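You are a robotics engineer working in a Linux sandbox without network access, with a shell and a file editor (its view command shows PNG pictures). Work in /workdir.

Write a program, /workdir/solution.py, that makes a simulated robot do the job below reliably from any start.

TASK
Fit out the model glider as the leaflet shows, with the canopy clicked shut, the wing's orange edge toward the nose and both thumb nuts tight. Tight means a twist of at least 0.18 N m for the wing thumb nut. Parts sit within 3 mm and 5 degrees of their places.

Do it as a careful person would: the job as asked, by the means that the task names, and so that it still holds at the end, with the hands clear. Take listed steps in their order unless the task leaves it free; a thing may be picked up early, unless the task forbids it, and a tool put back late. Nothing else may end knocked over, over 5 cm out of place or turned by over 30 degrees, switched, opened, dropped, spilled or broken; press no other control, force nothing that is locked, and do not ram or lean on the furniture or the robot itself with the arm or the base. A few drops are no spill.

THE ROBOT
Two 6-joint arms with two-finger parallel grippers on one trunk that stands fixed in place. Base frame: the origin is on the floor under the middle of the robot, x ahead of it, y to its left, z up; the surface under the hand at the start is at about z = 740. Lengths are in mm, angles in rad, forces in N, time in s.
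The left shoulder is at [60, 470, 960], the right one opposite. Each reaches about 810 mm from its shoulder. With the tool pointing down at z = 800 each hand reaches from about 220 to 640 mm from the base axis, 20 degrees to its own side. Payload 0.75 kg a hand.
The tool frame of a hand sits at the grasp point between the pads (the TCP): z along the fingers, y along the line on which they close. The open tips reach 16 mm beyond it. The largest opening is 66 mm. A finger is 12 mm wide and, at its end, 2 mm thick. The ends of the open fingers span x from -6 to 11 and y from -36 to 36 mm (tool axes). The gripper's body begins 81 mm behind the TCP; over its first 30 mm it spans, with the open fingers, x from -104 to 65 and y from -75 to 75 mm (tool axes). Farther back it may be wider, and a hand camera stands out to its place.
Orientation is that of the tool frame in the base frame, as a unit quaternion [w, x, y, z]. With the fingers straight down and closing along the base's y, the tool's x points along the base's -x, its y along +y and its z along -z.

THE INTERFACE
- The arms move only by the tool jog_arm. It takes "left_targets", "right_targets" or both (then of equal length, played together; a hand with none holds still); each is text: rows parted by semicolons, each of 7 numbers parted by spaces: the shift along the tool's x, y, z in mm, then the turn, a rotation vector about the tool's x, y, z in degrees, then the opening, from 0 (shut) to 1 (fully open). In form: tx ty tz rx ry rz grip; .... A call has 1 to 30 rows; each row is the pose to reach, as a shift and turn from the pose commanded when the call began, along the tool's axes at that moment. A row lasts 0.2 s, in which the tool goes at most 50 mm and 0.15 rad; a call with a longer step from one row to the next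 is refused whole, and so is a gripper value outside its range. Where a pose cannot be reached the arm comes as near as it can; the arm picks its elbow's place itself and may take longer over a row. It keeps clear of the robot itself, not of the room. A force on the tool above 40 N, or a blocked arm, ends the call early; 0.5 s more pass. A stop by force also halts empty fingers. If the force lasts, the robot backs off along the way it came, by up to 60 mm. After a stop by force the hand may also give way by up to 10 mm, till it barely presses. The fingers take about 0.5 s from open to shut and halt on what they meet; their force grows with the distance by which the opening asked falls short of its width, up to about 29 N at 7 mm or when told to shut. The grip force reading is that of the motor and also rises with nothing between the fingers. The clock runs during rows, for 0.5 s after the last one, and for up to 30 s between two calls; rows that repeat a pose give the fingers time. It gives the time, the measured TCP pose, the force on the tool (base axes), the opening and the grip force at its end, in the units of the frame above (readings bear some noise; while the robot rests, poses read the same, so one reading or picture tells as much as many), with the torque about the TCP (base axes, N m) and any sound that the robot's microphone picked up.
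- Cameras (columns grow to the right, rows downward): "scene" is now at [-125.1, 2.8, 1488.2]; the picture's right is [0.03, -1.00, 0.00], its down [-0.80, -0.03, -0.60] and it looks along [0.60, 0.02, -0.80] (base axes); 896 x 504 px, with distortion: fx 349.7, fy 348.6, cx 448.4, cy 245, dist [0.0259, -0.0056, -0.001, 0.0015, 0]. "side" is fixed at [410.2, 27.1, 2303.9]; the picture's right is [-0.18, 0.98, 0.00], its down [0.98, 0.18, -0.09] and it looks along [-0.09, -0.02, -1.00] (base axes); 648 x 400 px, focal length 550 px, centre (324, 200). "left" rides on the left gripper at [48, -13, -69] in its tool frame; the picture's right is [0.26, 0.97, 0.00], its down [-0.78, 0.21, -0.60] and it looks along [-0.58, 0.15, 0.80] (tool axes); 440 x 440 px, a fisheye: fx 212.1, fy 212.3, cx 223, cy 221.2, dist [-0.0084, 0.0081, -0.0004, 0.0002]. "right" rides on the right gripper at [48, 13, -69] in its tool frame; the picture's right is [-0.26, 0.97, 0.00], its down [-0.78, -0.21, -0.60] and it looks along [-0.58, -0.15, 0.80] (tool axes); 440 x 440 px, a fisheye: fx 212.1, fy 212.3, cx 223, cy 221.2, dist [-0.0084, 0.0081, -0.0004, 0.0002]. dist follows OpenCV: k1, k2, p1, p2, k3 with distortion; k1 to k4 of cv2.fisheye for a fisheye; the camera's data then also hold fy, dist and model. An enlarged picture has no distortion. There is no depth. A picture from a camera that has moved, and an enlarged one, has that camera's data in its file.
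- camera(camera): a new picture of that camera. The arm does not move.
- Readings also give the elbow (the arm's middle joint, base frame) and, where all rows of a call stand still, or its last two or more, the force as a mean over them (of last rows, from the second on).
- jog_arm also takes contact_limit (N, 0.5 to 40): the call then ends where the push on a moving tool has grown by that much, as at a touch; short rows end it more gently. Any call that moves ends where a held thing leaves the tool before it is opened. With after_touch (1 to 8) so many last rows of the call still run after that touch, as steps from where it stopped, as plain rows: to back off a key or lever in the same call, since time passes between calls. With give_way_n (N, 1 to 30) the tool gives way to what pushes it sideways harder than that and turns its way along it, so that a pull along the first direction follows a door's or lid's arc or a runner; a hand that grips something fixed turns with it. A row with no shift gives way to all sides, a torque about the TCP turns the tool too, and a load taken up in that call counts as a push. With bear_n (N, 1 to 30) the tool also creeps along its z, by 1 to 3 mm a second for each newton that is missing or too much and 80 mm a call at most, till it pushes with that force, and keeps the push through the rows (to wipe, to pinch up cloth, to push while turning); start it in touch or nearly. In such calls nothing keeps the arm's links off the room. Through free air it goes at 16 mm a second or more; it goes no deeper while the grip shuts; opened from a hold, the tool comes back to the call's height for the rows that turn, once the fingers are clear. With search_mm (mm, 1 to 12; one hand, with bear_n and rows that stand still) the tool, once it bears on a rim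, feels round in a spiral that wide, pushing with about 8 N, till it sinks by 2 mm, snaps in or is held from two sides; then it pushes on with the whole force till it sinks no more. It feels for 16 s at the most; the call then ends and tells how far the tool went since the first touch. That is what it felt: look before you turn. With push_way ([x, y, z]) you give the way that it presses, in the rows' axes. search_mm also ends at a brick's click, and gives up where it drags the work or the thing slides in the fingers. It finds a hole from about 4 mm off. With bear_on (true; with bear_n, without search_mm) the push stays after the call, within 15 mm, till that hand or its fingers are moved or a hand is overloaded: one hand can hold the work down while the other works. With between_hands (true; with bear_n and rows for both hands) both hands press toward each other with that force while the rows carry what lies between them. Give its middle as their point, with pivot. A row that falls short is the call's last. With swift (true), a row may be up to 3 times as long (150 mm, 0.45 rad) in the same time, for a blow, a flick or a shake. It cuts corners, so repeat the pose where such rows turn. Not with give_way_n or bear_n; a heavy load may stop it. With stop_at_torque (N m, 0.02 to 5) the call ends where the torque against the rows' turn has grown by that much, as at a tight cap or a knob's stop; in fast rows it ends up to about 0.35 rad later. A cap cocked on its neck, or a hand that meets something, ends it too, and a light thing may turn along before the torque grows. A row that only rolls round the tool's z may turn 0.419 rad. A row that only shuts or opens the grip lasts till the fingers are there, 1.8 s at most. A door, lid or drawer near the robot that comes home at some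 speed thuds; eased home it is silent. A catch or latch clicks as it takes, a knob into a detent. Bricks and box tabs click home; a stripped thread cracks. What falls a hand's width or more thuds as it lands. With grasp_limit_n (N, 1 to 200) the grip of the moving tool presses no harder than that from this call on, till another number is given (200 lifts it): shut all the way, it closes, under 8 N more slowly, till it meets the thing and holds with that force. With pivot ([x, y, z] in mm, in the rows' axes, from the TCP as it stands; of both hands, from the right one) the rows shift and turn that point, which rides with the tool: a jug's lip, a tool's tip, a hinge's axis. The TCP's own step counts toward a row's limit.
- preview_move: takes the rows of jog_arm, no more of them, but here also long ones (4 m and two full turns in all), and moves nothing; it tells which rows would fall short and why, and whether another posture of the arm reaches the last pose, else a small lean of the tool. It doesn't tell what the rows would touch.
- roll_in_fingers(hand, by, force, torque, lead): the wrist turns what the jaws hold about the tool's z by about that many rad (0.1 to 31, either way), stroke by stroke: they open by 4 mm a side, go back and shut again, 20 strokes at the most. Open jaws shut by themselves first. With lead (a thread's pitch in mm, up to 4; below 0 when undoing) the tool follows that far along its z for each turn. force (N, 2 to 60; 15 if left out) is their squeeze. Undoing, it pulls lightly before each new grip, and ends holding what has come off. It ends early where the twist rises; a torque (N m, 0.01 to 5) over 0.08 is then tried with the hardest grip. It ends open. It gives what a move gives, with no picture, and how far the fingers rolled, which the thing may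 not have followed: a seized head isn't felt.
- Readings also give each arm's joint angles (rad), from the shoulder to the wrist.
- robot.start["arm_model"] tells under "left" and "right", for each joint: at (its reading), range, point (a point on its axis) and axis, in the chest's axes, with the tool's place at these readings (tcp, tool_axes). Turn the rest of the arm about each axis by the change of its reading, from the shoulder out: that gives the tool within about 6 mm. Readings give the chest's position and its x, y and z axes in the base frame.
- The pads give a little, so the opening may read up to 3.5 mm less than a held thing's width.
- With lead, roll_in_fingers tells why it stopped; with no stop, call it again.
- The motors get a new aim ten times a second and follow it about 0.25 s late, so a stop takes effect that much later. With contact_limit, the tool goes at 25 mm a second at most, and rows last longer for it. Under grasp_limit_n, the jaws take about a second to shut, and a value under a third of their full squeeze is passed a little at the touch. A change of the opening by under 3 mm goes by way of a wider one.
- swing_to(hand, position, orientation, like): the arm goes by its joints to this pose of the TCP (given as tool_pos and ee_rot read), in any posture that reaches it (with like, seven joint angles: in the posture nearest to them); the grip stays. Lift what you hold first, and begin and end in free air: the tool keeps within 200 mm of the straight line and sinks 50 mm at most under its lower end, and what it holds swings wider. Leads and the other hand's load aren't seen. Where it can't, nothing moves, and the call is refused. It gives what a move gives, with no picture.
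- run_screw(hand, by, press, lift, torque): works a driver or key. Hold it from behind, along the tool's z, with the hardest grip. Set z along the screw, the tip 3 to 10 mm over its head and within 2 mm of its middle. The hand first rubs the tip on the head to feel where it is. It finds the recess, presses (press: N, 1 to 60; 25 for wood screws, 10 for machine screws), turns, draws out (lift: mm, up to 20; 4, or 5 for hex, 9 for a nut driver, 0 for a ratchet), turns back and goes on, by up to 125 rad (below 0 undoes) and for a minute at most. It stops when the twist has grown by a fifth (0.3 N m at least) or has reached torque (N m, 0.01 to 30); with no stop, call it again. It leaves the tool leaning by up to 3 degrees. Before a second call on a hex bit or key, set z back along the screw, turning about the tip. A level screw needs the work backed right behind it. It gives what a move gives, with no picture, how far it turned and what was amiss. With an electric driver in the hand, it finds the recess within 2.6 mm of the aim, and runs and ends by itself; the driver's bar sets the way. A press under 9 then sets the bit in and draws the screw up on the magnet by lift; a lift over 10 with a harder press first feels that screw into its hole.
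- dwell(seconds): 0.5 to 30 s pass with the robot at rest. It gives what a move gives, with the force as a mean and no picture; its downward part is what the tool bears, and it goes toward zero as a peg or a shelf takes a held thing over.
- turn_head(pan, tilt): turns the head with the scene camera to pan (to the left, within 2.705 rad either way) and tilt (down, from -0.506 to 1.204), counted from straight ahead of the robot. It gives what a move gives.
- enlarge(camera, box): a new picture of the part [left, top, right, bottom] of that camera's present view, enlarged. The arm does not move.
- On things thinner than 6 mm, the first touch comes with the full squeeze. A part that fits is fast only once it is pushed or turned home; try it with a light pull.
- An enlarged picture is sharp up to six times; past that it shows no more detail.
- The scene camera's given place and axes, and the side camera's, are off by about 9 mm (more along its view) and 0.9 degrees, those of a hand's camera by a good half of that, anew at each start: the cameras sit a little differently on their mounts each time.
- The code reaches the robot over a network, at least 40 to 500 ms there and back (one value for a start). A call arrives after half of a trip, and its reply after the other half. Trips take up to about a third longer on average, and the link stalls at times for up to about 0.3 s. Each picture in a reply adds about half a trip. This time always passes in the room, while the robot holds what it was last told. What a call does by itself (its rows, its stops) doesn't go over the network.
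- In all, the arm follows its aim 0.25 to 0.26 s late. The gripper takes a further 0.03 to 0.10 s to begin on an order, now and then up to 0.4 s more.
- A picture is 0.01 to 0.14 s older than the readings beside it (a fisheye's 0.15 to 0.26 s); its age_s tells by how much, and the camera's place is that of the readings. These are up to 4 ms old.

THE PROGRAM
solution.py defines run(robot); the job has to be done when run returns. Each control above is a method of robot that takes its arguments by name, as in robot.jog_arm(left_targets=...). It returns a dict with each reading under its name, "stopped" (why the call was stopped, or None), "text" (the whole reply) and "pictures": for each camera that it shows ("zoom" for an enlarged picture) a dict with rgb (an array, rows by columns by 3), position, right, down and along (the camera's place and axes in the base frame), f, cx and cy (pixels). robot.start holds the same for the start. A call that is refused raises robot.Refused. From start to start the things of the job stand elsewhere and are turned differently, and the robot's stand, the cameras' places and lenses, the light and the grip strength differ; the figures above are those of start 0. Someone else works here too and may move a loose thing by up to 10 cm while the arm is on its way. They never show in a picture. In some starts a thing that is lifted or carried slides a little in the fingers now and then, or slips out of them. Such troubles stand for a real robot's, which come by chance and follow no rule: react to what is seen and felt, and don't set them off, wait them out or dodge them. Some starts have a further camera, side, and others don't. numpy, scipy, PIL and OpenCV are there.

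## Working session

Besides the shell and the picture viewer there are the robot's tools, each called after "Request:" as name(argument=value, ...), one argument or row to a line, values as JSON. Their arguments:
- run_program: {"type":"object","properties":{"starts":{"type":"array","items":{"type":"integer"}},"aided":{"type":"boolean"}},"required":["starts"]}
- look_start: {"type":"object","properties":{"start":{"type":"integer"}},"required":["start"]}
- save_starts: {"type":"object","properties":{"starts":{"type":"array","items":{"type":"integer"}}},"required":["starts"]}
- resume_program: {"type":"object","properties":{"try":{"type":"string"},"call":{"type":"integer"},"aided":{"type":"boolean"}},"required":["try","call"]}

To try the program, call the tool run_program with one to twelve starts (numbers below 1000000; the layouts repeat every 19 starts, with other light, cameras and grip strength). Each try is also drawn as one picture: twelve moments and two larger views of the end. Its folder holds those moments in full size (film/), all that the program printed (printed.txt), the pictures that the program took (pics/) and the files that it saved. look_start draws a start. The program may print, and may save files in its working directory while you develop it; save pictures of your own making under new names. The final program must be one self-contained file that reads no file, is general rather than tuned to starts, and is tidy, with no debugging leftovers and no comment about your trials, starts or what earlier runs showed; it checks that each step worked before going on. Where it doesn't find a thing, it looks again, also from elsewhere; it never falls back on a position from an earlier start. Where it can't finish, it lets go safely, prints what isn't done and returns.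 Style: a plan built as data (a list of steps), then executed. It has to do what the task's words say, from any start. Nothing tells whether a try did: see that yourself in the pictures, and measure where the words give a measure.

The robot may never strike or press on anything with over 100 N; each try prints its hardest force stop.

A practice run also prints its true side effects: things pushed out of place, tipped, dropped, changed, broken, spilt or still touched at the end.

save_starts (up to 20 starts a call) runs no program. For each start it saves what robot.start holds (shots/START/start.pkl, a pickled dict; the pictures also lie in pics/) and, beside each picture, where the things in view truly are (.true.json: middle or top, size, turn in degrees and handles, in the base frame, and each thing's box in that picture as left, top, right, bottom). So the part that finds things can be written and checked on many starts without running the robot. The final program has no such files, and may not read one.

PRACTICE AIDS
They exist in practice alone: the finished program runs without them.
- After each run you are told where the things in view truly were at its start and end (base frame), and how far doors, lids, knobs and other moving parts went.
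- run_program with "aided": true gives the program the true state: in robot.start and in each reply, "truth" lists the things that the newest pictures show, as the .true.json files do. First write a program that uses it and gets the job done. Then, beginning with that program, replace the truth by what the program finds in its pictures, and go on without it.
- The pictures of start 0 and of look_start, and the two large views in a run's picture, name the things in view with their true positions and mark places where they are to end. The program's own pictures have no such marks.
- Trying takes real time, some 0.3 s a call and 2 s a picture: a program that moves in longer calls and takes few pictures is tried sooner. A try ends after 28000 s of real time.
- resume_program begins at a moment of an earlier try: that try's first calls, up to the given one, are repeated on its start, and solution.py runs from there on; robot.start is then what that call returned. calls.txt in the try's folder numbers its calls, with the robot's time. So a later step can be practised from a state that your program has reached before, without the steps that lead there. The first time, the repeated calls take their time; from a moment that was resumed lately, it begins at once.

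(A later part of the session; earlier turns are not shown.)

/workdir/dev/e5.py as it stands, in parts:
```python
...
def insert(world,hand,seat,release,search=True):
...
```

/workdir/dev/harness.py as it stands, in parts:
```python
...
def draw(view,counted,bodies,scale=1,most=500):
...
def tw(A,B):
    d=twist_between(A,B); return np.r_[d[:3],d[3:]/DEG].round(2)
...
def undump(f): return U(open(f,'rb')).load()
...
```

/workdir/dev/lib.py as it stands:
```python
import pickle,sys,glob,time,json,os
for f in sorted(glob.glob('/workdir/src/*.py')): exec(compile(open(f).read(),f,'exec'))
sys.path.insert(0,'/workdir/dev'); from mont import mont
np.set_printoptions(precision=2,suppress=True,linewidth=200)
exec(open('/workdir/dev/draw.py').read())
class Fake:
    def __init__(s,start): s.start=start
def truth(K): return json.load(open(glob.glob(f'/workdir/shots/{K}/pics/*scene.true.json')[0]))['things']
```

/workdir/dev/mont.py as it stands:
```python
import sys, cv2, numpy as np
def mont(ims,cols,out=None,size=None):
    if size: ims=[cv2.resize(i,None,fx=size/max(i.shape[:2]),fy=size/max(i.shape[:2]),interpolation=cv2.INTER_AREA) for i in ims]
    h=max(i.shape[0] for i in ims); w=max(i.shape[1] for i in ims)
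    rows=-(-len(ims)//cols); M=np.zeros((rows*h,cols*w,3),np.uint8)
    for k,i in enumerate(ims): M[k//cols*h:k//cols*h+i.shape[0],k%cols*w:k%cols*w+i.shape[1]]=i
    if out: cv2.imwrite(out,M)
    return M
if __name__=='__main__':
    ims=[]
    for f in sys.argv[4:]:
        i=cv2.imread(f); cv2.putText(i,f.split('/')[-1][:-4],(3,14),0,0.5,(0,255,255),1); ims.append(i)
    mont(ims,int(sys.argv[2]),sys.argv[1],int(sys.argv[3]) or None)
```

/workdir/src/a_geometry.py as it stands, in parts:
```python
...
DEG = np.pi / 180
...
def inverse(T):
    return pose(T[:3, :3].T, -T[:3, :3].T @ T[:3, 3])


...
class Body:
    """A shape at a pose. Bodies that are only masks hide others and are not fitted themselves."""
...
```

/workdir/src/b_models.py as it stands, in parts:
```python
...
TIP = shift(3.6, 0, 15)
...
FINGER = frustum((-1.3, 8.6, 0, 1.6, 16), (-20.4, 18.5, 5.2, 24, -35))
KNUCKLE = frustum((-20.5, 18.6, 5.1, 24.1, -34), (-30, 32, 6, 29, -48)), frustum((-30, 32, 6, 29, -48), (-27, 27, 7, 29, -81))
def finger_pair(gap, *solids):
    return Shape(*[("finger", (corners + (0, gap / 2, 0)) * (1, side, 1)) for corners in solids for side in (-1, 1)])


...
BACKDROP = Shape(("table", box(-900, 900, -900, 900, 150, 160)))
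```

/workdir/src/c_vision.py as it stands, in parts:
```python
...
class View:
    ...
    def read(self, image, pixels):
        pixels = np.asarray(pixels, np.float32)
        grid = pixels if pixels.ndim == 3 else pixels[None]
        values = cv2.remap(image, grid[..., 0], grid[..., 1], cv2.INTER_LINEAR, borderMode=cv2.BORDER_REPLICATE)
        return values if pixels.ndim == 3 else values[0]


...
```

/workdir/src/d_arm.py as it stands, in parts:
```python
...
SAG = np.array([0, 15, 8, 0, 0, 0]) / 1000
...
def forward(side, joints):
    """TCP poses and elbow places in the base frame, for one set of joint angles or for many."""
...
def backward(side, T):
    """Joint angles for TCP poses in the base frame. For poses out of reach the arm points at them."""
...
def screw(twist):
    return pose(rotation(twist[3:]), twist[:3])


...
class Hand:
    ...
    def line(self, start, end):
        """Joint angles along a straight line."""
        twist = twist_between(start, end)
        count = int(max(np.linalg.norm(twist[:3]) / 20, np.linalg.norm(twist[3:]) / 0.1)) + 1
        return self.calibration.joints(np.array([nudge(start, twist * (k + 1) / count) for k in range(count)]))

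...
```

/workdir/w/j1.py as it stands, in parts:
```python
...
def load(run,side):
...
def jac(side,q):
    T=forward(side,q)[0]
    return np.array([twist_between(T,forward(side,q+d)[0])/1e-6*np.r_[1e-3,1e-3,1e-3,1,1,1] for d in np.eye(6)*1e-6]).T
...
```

View /workdir/w/m.png

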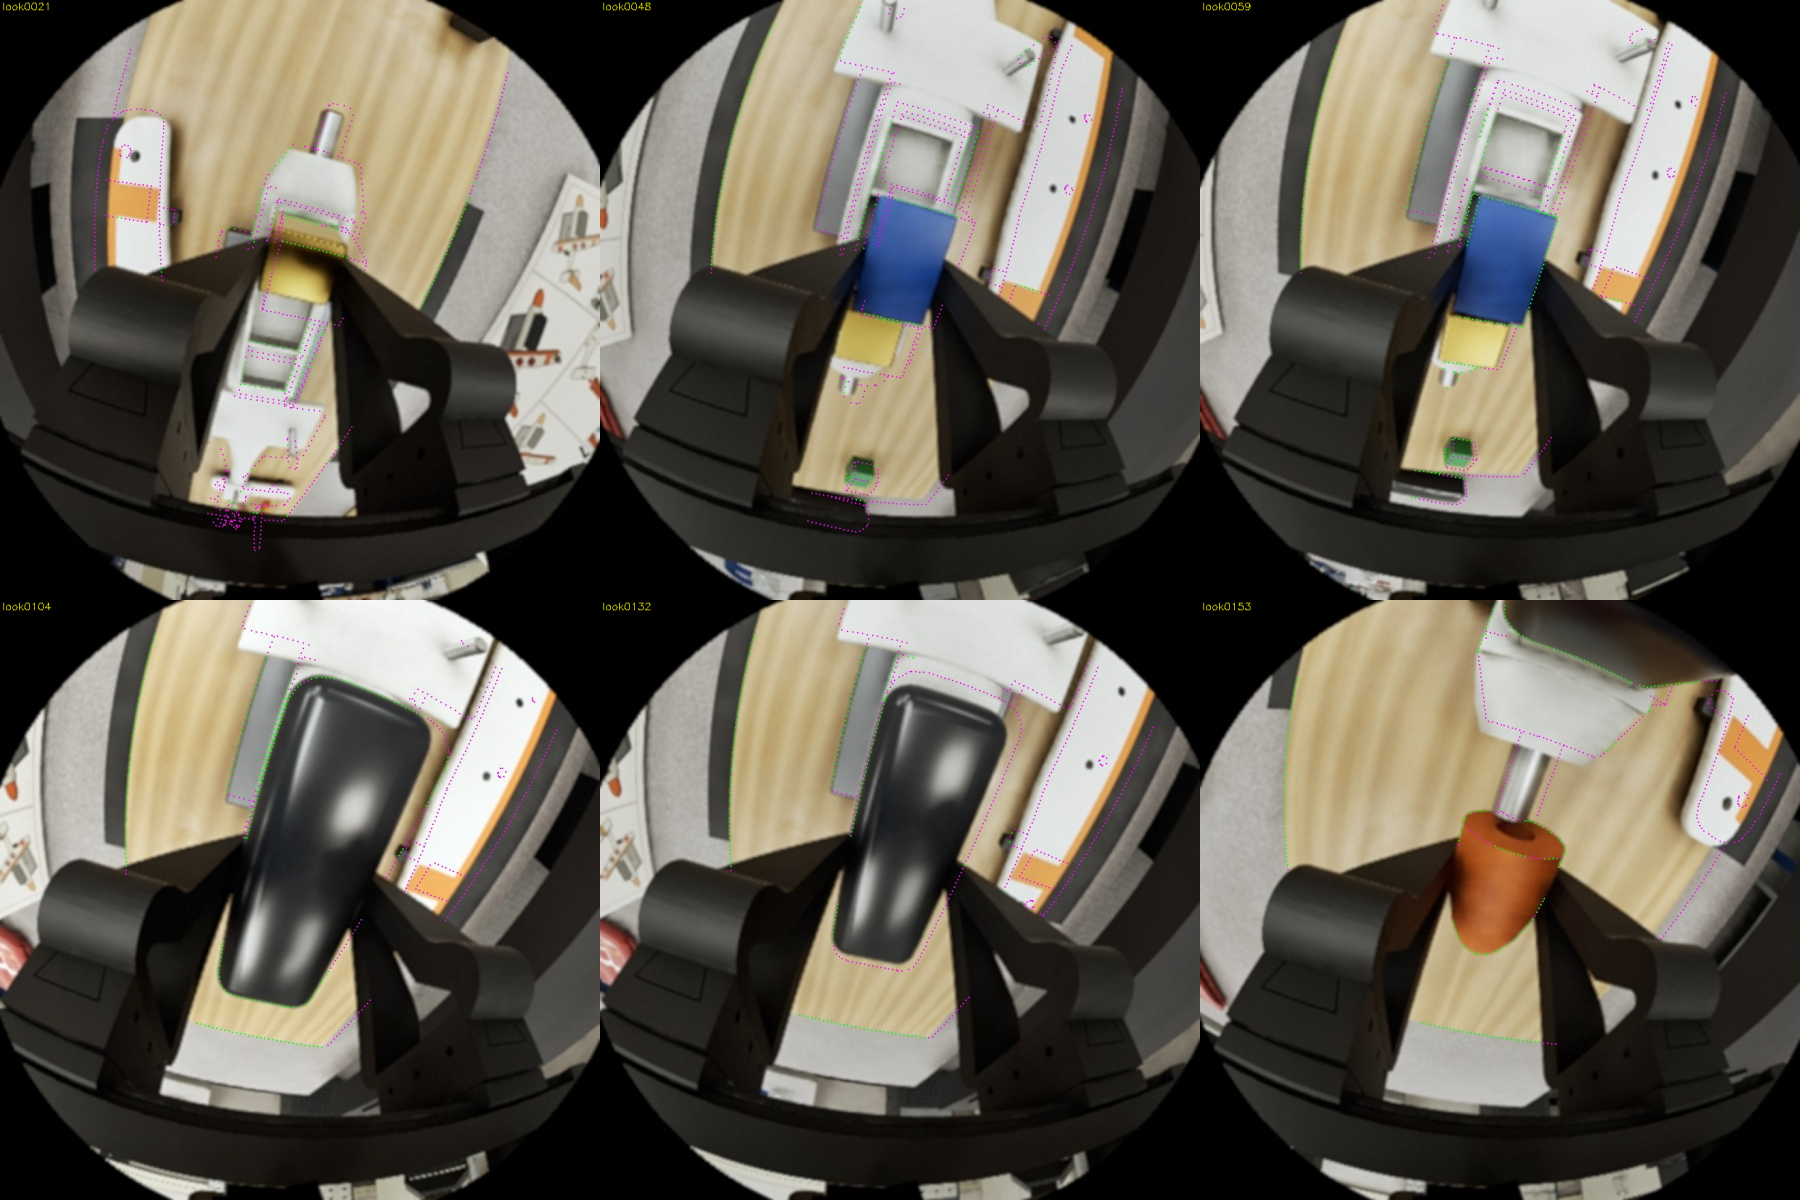

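```bash
cd /workdir; cat > dev/plot.py <<'EOF'
import cv2, numpy as np
def plot(series,title='',w=760,h=150,grid=5):
    im=np.full((h,w,3),255,np.uint8); lo=min(np.min(s) for s in series)-.5; hi=max(np.max(s) for s in series)+.5; n=max(len(s) for s in series)
    Y=lambda v:int(h-3-(v-lo)/(hi-lo)*(h-6))
    for g in np.arange(np.ceil(lo/grid)*grid,hi,grid): cv2.line(im,(0,Y(g)),(w,Y(g)),(220,220,220)); cv2.putText(im,'%g'%g,(0,Y(g)),0,.3,(0,0,0))
    for s,c in zip(series,[(200,80,0),(0,80,230),(0,150,0),(150,0,150)]):
        p=np.array([(20+i*(w-25)//n,Y(v)) for i,v in enumerate(s)]); cv2.polylines(im,[p],False,c,1,cv2.LINE_AA)
        for q in p: cv2.circle(im,tuple(int(v) for v in q),2,c,-1)
    cv2.putText(im,title,(30,12),0,.4,(0,0,0)); im[-1]=0; return im
EOF
cat > w/j2.py <<'EOF'
import sys; sys.path.insert(0,'/workdir/w')
from j1 import *
from plot import plot
cols=[]
for c,(run,side) in enumerate([('010_start0','left'),('010_start8','right')]):
    D=[d for d in load(run,side) if 'tag' in d['k'] or d['tool']=='dwell']; aim=D[0]['T']; A=[]
    for d in D:
        if side+'_targets' in d['k']:
            r=np.array(d['k'][side+'_targets'].split(';')[-1].split(),float); aim=aim@screw(np.r_[r[:3],r[3:6]*DEG])
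        A.append(aim)
    A=np.array(A); qc=backward(side,A); q=np.array([d['q'] for d in D]); P=np.array([d['T'] for d in D]); I=inverse(A[0])
    cols.append(np.vstack([plot([(qc[:,j]-qc[0,j])*1e3,(q[:,j]-q[0,j])*1e3],'q%d'%j,h=125,grid=10) for j in range(6)]+[plot([(I@A)[:,j,3],(I@P)[:,j,3]],'xyz'[j],h=125) for j in range(3)]))
cv2.imwrite('/workdir/w/m.png',np.hstack(cols))
EOF
python3 w/j2.py
```

```text
(no output)
```

View /workdir/w/m.png

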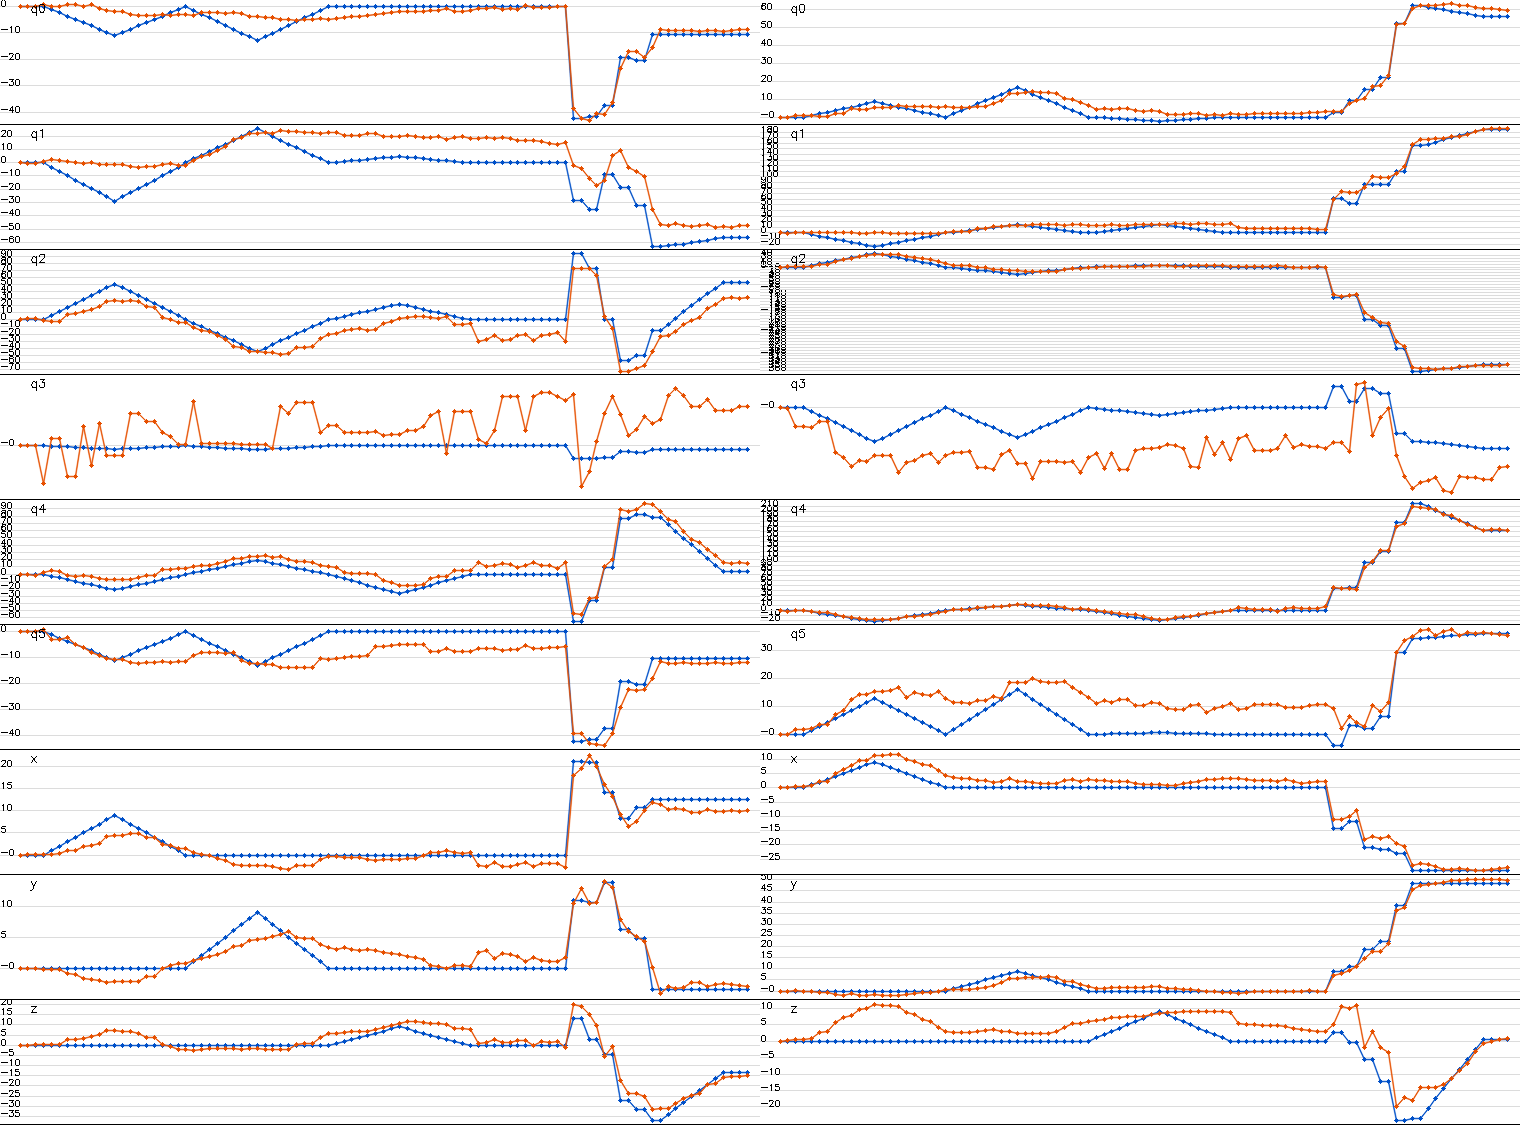

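```bash
cd /workdir; cat > w/j3.py <<'EOF'
import sys; sys.path.insert(0,'/workdir/w')
from j1 import *
for run,side in [('010_start0','left'),('010_start8','right'),('010_start0','right')]:
    D=[d for d in load(run,side) if 'tag' in d['k'] or d['tool']=='dwell']; aim=D[0]['T']; A=[]
    aim=forward(side,D[0]['q']-SAG)[0]
    for d in D:
        if side+'_targets' in d['k']:
            r=np.array(d['k'][side+'_targets'].split(';')[-1].split(),float); aim=aim@screw(np.r_[r[:3],r[3:6]*DEG])
        A.append(aim)
    n=70
    qc=backward(side,np.array(A))[:n]; q=np.array([d['q'] for d in D])[:n]; W=np.array([d['W'] for d in D])[:n]
    E=np.c_[(qc-q)*1e3,np.ones(n)]
    M=np.linalg.lstsq(E,W,rcond=None)[0]; print(run,side,'W std',W.std(0),'res',(W-E@M).std(0))
    J=jac(side,q[0]); tau=-W@J; tau3=-W[:,:3]@J[:3]
    for name,t in(('full',tau),('force only',tau3)):
        M=np.linalg.lstsq(E,t,rcond=None)[0]; print(name,'(rows: lead j; cols: tau) Nm/rad\n',(M[:6]*1e3).round(0),'res',(t-E@M).std(0))
    M=np.linalg.lstsq(np.c_[W,np.ones(n)],E[:,:6],rcond=None)[0]; print('lead std',E[:,:6].std(0),'res',(E[:,:6]-np.c_[W,np.ones(n)]@M).std(0))
EOF
python3 w/j3.py | sed -E 's/ +/ /g; s/\[ /[/g; s/\. / /g'
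```

```text
010_start0 left W std [6.68 8.13 2.03 0.07 0.06 0.08] res [2.32 2.95 0.82 0.04 0.04 0.03]
full (rows: lead j; cols: tau) Nm/rad
 [[67 99 238 33 163 10.]
 [-5 44 -104 -3 -119 0.]
 [-9 229 375 -5 215 0.]
 [40 85 252 17 184 5.]
 [-12 260 518 -8 329 -4.]
 [-29 -154 -381 -8 -263 10.]] res [0.23 0.5 1.05 0.09 0.71 0.03]
force only (rows: lead j; cols: tau) Nm/rad
 [[78 104 242 29 168 0.]
 [-5 45 -102 -2 -117 0.]
 [-9 243 389 -4 229 0.]
 [45 89 256 17 188 0.]
 [-16 276 534 -6 345 0.]
 [-19 -163 -390 -7 -272 0.]] res [0.24 0.53 1.08 0.09 0.74 0 ]
lead std [3.81 8.35 9.05 0.99 3.8 3.59] res [1.84 3.31 5.01 0.84 3.14 1.64]
010_start8 right W std [4.27 4.69 1.73 0.08 0.08 0.07] res [1.4 1.56 0.72 0.06 0.05 0.03]
full (rows: lead j; cols: tau) Nm/rad
 [[66 -6 12 21 11 1.]
 [7 81 -41 -0 -68 -1.]
 [-27 193 376 11 205 -2.]
 [-72 -58 -75 -21 -26 7.]
 [-38 124 294 2 186 -3.]
 [4 -28 -68 6 -38 17.]] res [0.28 0.36 0.65 0.1 0.37 0.03]
force only (rows: lead j; cols: tau) Nm/rad
 [[67 -6 12 23 11 0.]
 [5 85 -37 1 -64 0.]
 [-30 204 387 12 216 0.]
 [-64 -67 -84 -27 -36 0.]
 [-39 110 280 3 173 0.]
 [23 -29 -69 4 -42 0.]] res [0.29 0.41 0.71 0.09 0.41 0 ]
lead std [2.83 6.17 5.49 1.48 2.11 4.03] res [1.25 1.93 2.26 0.93 1.6 1.45]
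010_start0 right W std [4.14 4.05 1.84 0.07 0.07 0.06] res [1.53 1.54 0.68 0.05 0.05 0.03]
full (rows: lead j; cols: tau) Nm/rad
 [[75 3 12 24 4 2.]
 [10 98 -28 3 -61 0.]
 [-9 160 334 11 160 -1.]
 [74 33 8 41 -11 15.]
 [26 100 190 22 91 8.]
 [4 37 20 15 -4 15.]] res [0.28 0.31 0.7 0.1 0.38 0.03]
force only (rows: lead j; cols: tau) Nm/rad
 [[78 6 15 28 6 0.]
 [10 105 -21 3 -54 0.]
 [-11 173 347 14 172 0.]
 [88 37 12 32 -8 0.]
 [35 102 192 22 92 0.]
 [18 43 27 8 2 0.]] res [0.29 0.35 0.74 0.1 0.42 0 ]
lead std [3.71 6.07 5.36 1.6 2.68 3.4 ] res [2.29 1.98 2.22 1.24 2.18 2.22]
```

```bash
cd /workdir; cat > w/j4.py <<'EOF'
import sys; sys.path.insert(0,'/workdir/w')
from j1 import *
from scipy.optimize import least_squares
for run,side in [('010_start0','left'),('010_start8','left'),('010_start8','right'),('010_start0','right')]:
    D=[d for d in load(run,side) if 'tag' in d['k']]; A=[]
    aim=forward(side,D[0]['q']-SAG)[0]; paths=[]
    for d in D:
        R=[aim@screw(np.r_[r[:3],r[3:6]*DEG]) for r in np.array([r.split() for r in d['k'][side+'_targets'].split(';')],float)]; aim=R[-1]; paths.append(backward(side,np.array(R))*1e3)
    q=np.array([d['q'] for d in D])*1e3; tags=np.array([d['k']['tag'] for d in D])[5:]
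    def pred(j,c,dd,p):
        out=[]
        for i in range(5,len(D)):
            x=q[i-1,j]
            for k,u in enumerate(paths[i][:,j]):
                e=u+c-x; x=x+e-np.clip(e,-dd,dd)
            x+=p*(u+c-x); out.append(x-q[i,j])
        return np.array(out)
    print(run,side,'q',(q[0]/1e3).round(2))
    for j in range(6):
        best=min((least_squares(lambda v:pred(j,*v),[SAG[j]*1e3+c0,d0,.1]) for c0 in(-6,0,6) for d0 in(4,10)),key=lambda r:r.cost)
        r=best.fun; print(' ',j,'centre,d,pull',best.x.round(2),'rms',r.std().round(1),{t:(float(r[tags==t].mean().round(1)),float(r[tags==t].std().round(1))) for t in('step0','updown','updownslow','kick','dither','descend')})
EOF
python3 w/j4.py | sed -E "s/ +/ /g; s/\[ /[/g; s/\. / /g; s/'//g"
```

```text
010_start0 left q [0.89 0.64 1.05 0 1.46 -0.7 ]
 0 centre,d,pull [1.44 6.07 0.02] rms 0.7 {step0: (-0.2, 0.6), updown: (-0.1, 0.4), updownslow: (-0.1, 0.6), kick: (0.8, 1.2), dither: (0.5, 0.8), descend: (0.1, 0.3)}
 1 centre,d,pull [30.07 17.69 0.08] rms 1.8 {step0: (0.3, 0.9), updown: (-0.0, 0.9), updownslow: (0.2, 1.0), kick: (2.3, 3.2), dither: (-2.4, 3.4), descend: (0.4, 1.2)}
 2 centre,d,pull [-6.37 12.24 0.23] rms 3.7 {step0: (-0.2, 3.6), updown: (2.6, 3.6), updownslow: (-0.5, 4.7), kick: (-0.2, 6.6), dither: (-1.0, 4.7), descend: (-1.1, 2.2)}
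 3 centre,d,pull [0.89 1.43 0.31] rms 0.8 {step0: (0.3, 0.9), updown: (-0.2, 0.8), updownslow: (-0.4, 0.8), kick: (0.1, 0.8), dither: (0.2, 1.3), descend: (-0.4, 0.4)}
 4 centre,d,pull [9.73 5.21 0.46] rms 2.5 {step0: (-0.5, 2.2), updown: (0.1, 2.3), updownslow: (-0.2, 3.1), kick: (-0.2, 4.4), dither: (-0.3, 3.5), descend: (0.9, 2.5)}
 5 centre,d,pull [-4.19 4.01 -0.13] rms 1.2 {step0: (0.4, 0.9), updown: (-0.4, 0.6), updownslow: (-0.4, 0.7), kick: (-0.2, 1.6), dither: (-1.6, 2.0), descend: (0.4, 0.3)}
010_start8 left q [0.78 0.46 1.34 0 1.35 -0.78]
 0 centre,d,pull [-1.92 5.37 0.03] rms 0.7 {step0: (-0.1, 0.7), updown: (-0.1, 0.4), updownslow: (-0.1, 0.2), kick: (-0.4, 1.3), dither: (0.5, 1.1), descend: (-0.0, 0.4)}
 1 centre,d,pull [30.84 21.74 0.08] rms 1.5 {step0: (0.6, 1.1), updown: (0.6, 0.8), updownslow: (1.2, 1.6), kick: (-1.6, 3.3), dither: (0.3, 2.0), descend: (0.4, 1.2)}
 2 centre,d,pull [17.08 9 0.15] rms 3.2 {step0: (-0.4, 2.3), updown: (1.4, 2.9), updownslow: (0.5, 2.0), kick: (0.1, 3.8), dither: (3.4, 2.7), descend: (-5.1, 3.7)}
 3 centre,d,pull [2.26 2.32 0.51] rms 1.0 {step0: (0.3, 0.7), updown: (-0.2, 0.8), updownslow: (0.2, 0.0), kick: (0.5, 1.1), dither: (-1.1, 1.5), descend: (0.2, 1.0)}
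 4 centre,d,pull [-3.52 4.04 0.57] rms 2.5 {step0: (0.8, 1.8), updown: (-1.5, 1.9), updownslow: (-1.4, 2.4), kick: (-1.4, 2.6), dither: (-1.1, 2.4), descend: (4.2, 2.7)}
 5 centre,d,pull [-3.39 5.8 0.09] rms 1.1 {step0: (-0.2, 0.9), updown: (0.1, 0.5), updownslow: (0.1, 0.2), kick: (-0.8, 1.0), dither: (1.2, 2.0), descend: (-0.1, 0.5)}
010_start8 right q [0.83 0.48 1.33 -0.14 1.11 0.53]
 0 centre,d,pull [1.35 5.7 0.17] rms 0.8 {step0: (-0.0, 0.9), updown: (-0.1, 0.3), updownslow: (-0.3, 0.3), kick: (-0.3, 1.6), dither: (0.8, 0.7), descend: (-0.1, 0.5)}
 1 centre,d,pull [26.77 14.46 0.05] rms 1.4 {step0: (-0.1, 0.8), updown: (0.6, 0.4), updownslow: (0.4, 0.8), kick: (1.0, 2.1), dither: (-0.2, 3.4), descend: (-0.2, 1.3)}
 2 centre,d,pull [14.89 11.51 0.18] rms 2.5 {step0: (1.2, 2.3), updown: (0.6, 0.8), updownslow: (1.9, 1.5), kick: (-1.6, 4.5), dither: (-1.8, 3.1), descend: (-0.6, 2.8)}
 3 centre,d,pull [-3.55 4.48 0.31] rms 1.2 {step0: (-0.0, 0.9), updown: (0.0, 0.9), updownslow: (0.2, 0.6), kick: (-0.1, 1.2), dither: (-0.4, 2.6), descend: (-0.3, 0.7)}
 4 centre,d,pull [-0.62 11.83 0.6 ] rms 2.6 {step0: (-0.8, 1.1), updown: (1.4, 1.9), updownslow: (-1.3, 1.5), kick: (0.5, 4.6), dither: (2.4, 3.5), descend: (3.5, 2.2)}
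 5 centre,d,pull [6.73 4.89 -0.06] rms 1.4 {step0: (-0.2, 1.5), updown: (0.3, 1.0), updownslow: (0.2, 0.6), kick: (0.6, 1.6), dither: (0.8, 2.4), descend: (0.7, 0.9)}
010_start0 right q [0.75 0.29 1.63 -0.12 0.98 0.46]
 0 centre,d,pull [-6.5 6.2 0.02] rms 0.8 {step0: (-0.1, 0.4), updown: (-0.1, 0.4), updownslow: (0.1, 0.7), kick: (-0.2, 1.5), dither: (-0.1, 1.4), descend: (0.1, 0.2)}
 1 centre,d,pull [25.85 13.66 0.01] rms 1.6 {step0: (0.3, 0.7), updown: (1.1, 1.9), updownslow: (0.2, 0.7), kick: (1.1, 1.6), dither: (-2.6, 3.3), descend: (0.6, 1.0)}
 2 centre,d,pull [10.1 12.01 0.23] rms 1.8 {step0: (-0.6, 2.2), updown: (0.5, 0.6), updownslow: (0.8, 1.3), kick: (-0.0, 2.4), dither: (0.2, 2.5), descend: (0.3, 1.6)}
 3 centre,d,pull [-1.35 3.71 0.07] rms 1.2 {step0: (-0.4, 1.1), updown: (-0.1, 0.4), updownslow: (-0.4, 1.7), kick: (-0.3, 1.9), dither: (0.9, 1.2), descend: (-0.1, 0.6)}
 4 centre,d,pull [5.54 8.7 0.58] rms 2.3 {step0: (1.1, 2.0), updown: (0.6, 1.8), updownslow: (2.2, 1.7), kick: (0.7, 3.1), dither: (-2.2, 2.7), descend: (-2.1, 1.8)}
 5 centre,d,pull [1.08 7.11 0.23] rms 1.7 {step0: (0.4, 2.0), updown: (0.1, 0.8), updownslow: (0.6, 1.8), kick: (-0.2, 2.6), dither: (-1.7, 1.8), descend: (0.5, 1.3)}
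```

```bash
cd /workdir; cat > w/j5.py <<'EOF'
import sys; sys.path.insert(0,'/workdir/w')
from j1 import *
from scipy.optimize import least_squares
dd=np.array([6,16,11,3.5,6,5]); p=np.array([0.05,0.05,0.2,0.3,0.5,0.1])
for run,side in [('010_start0','left'),('010_start8','left'),('010_start8','right'),('010_start0','right')]:
    D=[d for d in load(run,side) if 'tag' in d['k']]; A=[]
    aim=forward(side,D[0]['q']-SAG)[0]; paths=[]
    for d in D:
        R=[aim@screw(np.r_[r[:3],r[3:6]*DEG]) for r in np.array([r.split() for r in d['k'][side+'_targets'].split(';')],float)]; aim=R[-1]; paths.append(backward(side,np.array(R))*1e3)
    q=np.array([d['q'] for d in D])*1e3; tags=np.array([d['k']['tag'] for d in D])[5:]
    qr=np.array([d['r'][side+'_joint angles'] for d in D])[:,[0,1,3,4,5,6]]*1e3
    print(run,side,'ik-read',(q-qr).mean(0).round(1),(q-qr).std(0).round(1))
    def pred(c,q=q):
        out=[]
        for i in range(5,len(D)):
            x=q[i-1]
            for u in paths[i]:
                e=u+c-x; x=x+e-np.clip(e,-dd,dd)
            out.append(x+p*(u+c-x))
        return np.array(out)
    c=least_squares(lambda c:(pred(c)-q[5:]).ravel(),np.array([0,28,10,0,0,0.])).x
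    r=(forward(side,pred(c)/1e3)[0]-forward(side,q[5:]/1e3)[0])[:,:3,3]
    print('  c',c.round(0),'xyz rms',r.std(0),{str(t):r[tags==t].std(0).round(1) for t in('step0','updown','updownslow','kick','dither','descend')})
    print(np.corrcoef((pred(c)-q[5:]).T).round(1)[[1,2]])
EOF
python3 w/j5.py | sed -E "s/ +/ /g; s/\[ /[/g; s/\. / /g; s/'//g; s/array//g"
```

```text
010_start0 left ik-read [-0.1 -0.6 1 0.4 -1.3 0.8] [0.6 1 1.7 1 1.5 1.1]
 c [2 29 -6 1 10 -4.] xyz rms [0.49 0.43 1.07] {step0: ([0.4, 0.4, 0.9]), updown: ([0.4, 0.3, 0.8]), updownslow: ([0.4, 0.3, 1 ]), kick: ([0.6, 0.5, 1.2]), dither: ([1 , 0.4, 1.4]), descend: ([0.4, 0.4, 0.9])}
[[-0.1 1 -0.5 -0.2 0.5 0.4]
 [0.2 -0.5 1 0 -0.8 -0 ]]
010_start8 left ik-read [-0.1 -0.3 0.5 1.2 -0.8 0.9] [0.7 1 1.5 1.1 1.4 1.3]
 c [-2 28 17 2 -4 -4.] xyz rms [0.46 0.4 0.93] {step0: ([0.3, 0.4, 0.6]), updown: ([0.3, 0.3, 0.7]), updownslow: ([0.2, 0.2, 0.5]), kick: ([0.8, 0.6, 0.8]), dither: ([0.9, 0.7, 1.6]), descend: ([0.3, 0.3, 0.9])}
[[-0.3 1 -0.5 0.1 0.4 -0.2]
 [0.1 -0.5 1 -0.1 -0.8 0.2]]
010_start8 right ik-read [0 -0.1 0.7 -0.6 -1.3 1.1] [0.7 0.8 1.2 1 1.2 1.2]
 c [2 27 15 -3 -1 7.] xyz rms [0.41 0.44 0.85] {step0: ([0.4, 0.5, 0.6]), updown: ([0.2, 0.2, 0.4]), updownslow: ([0.2, 0.2, 0.2]), kick: ([0.6, 0.6, 1.4]), dither: ([0.6, 0.3, 1.8]), descend: ([0.2, 0.3, 0.6])}
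[[0.2 1 -0.4 0.2 0.1 -0 ]
 [-0.1 -0.4 1 0.1 -0.8 -0.2]]
010_start0 right ik-read [0.2 0.1 0.4 -0.6 -1 0.9] [0.6 0.8 1.1 1.1 1.3 1.3]
 c [-6 26 10 -1 6 1.] xyz rms [0.38 0.52 0.88] {step0: ([0.3, 0.3, 0.6]), updown: ([0.2, 0.3, 1.3]), updownslow: ([0.3, 0.3, 0.3]), kick: ([0.4, 1 , 1.2]), dither: ([0.8, 0.8, 1.4]), descend: ([0.2, 0.2, 0.5])}
[[0.3 1 -0.3 -0.2 0.4 0.3]
 [-0.4 -0.3 1 0.2 -0.5 -0.2]]
```

```bash
cd /workdir; ls runs/009_start8/pics | head -12; ls runs/009_start8/ck | head; cat > dev/ld.py <<'EOF'
# offline: src + harness in one namespace
import sys,glob,os
sys.path.insert(0,'/workdir/dev')
for f in sorted(glob.glob('/workdir/src/*.py'))+['/workdir/dev/harness.py']: exec(compile(open(f).read(),f,'exec'))
from mont import mont
def log(*a): print(*[round(x,2) if isinstance(x,float) else x for x in a])
def pic(f):
    d=json.load(open(f[:-4]+'.json')); d['rgb']=cv2.imread(f)[...,::-1].copy(); return d
EOF
cat runs/009_start8/pics/*left.json | head -c 900
```

```text
000_left.json
000_left.png
000_right.json
000_right.png
000_scene.json
000_scene.png
000_side.json
000_side.png
002_left.json
002_left.png
005_left.json
005_left.png
look0000.jpg
look0000.pkl
look0002.jpg
look0002.pkl
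look0005.jpg
look0005.pkl
look0007.jpg
look0007.pkl
look0010.jpg
look0010.pkl
{"position": [278.2, 126.2, 1126.1], "right": [-0.2524, 0.9675, 0.0199], "down": [0.7843, 0.1925, 0.5897], "along": [0.5667, 0.1645, -0.8073], "f": 212.1, "cx": 223.0, "cy": 221.2, "fy": 212.3, "dist": [-0.0084, 0.0081, -0.0004, 0.0002], "model": "fisheye", "age_s": 0.201}{"position": [341.0, 163.7, 1031.5], "right": [0.8206, 0.5536, 0.1419], "down": [0.5068, -0.8196, 0.267], "along": [0.2642, -0.1471, -0.9532], "f": 212.1, "cx": 223.0, "cy": 221.2, "fy": 212.3, "dist": [-0.0084, 0.0081, -0.0004, 0.0002], "model": "fisheye", "age_s": 0.223}{"position": [290.2, 324.1, 967.3], "right": [-0.2172, 0.9761, -0.0115], "down": [0.5905, 0.1408, 0.7947], "along": [0.7773, 0.1657, -0.6069], "f": 212.1, "cx": 223.0, "cy": 221.2, "fy": 212.3, "dist": [-0.0084, 0.0081, -0.0004, 0.0002], "model": "fisheye", "age_s": 0.22}{"position": [233.7, 334.5, 889.6], "right": [-0.1446, 0.9864, 0.078], "down": [0.
```

```bash
cd /workdir; cat > w/f1.py <<'EOF'
exec(open('/workdir/dev/ld.py').read())
ims=[]
for run,side,n,z in(('009_start8','left',5,5),('009_start8','right',10,10)):
    w,_,v=undump(f'runs/{run}/ck/look{n:04d}.pkl'); h=w.hands[side]
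    v.T=h.calibration.mount; fingers=Body(finger_pair(h.gap,FINGER),np.eye(4)); bodies=[fingers, Body(finger_pair(h.gap, *KNUCKLE), np.eye(4), mask=True), Body(BACKDROP, np.eye(4))]
    ims.append(draw(v,[fingers],bodies,2)); print(tw(inverse(TIP)@h.given_mount,v.T))
    w,_,v=undump(f'runs/{run}/ck/look0002.pkl'); h=w.hands[side]; print(tw(inverse(TIP)@h.given_mount,h.calibration.mount))
mont(ims,2,'w/m.png')
EOF
python3 w/f1.py; ls runs/009_start8/pics | grep zoom
```

```text
[-1.21 -6.22  0.88 -1.26  0.59 -2.41]
[  4.41  -0.12 -12.25  -0.46   0.26  -0.17]
[10.84  1.87 -8.36  0.19  0.01 -0.52]
[ 9.06  1.43 -8.73  0.13  0.02 -0.52]
006_zoom.json
006_zoom.png
012_zoom.json
012_zoom.png
205_zoom.json
205_zoom.png
```

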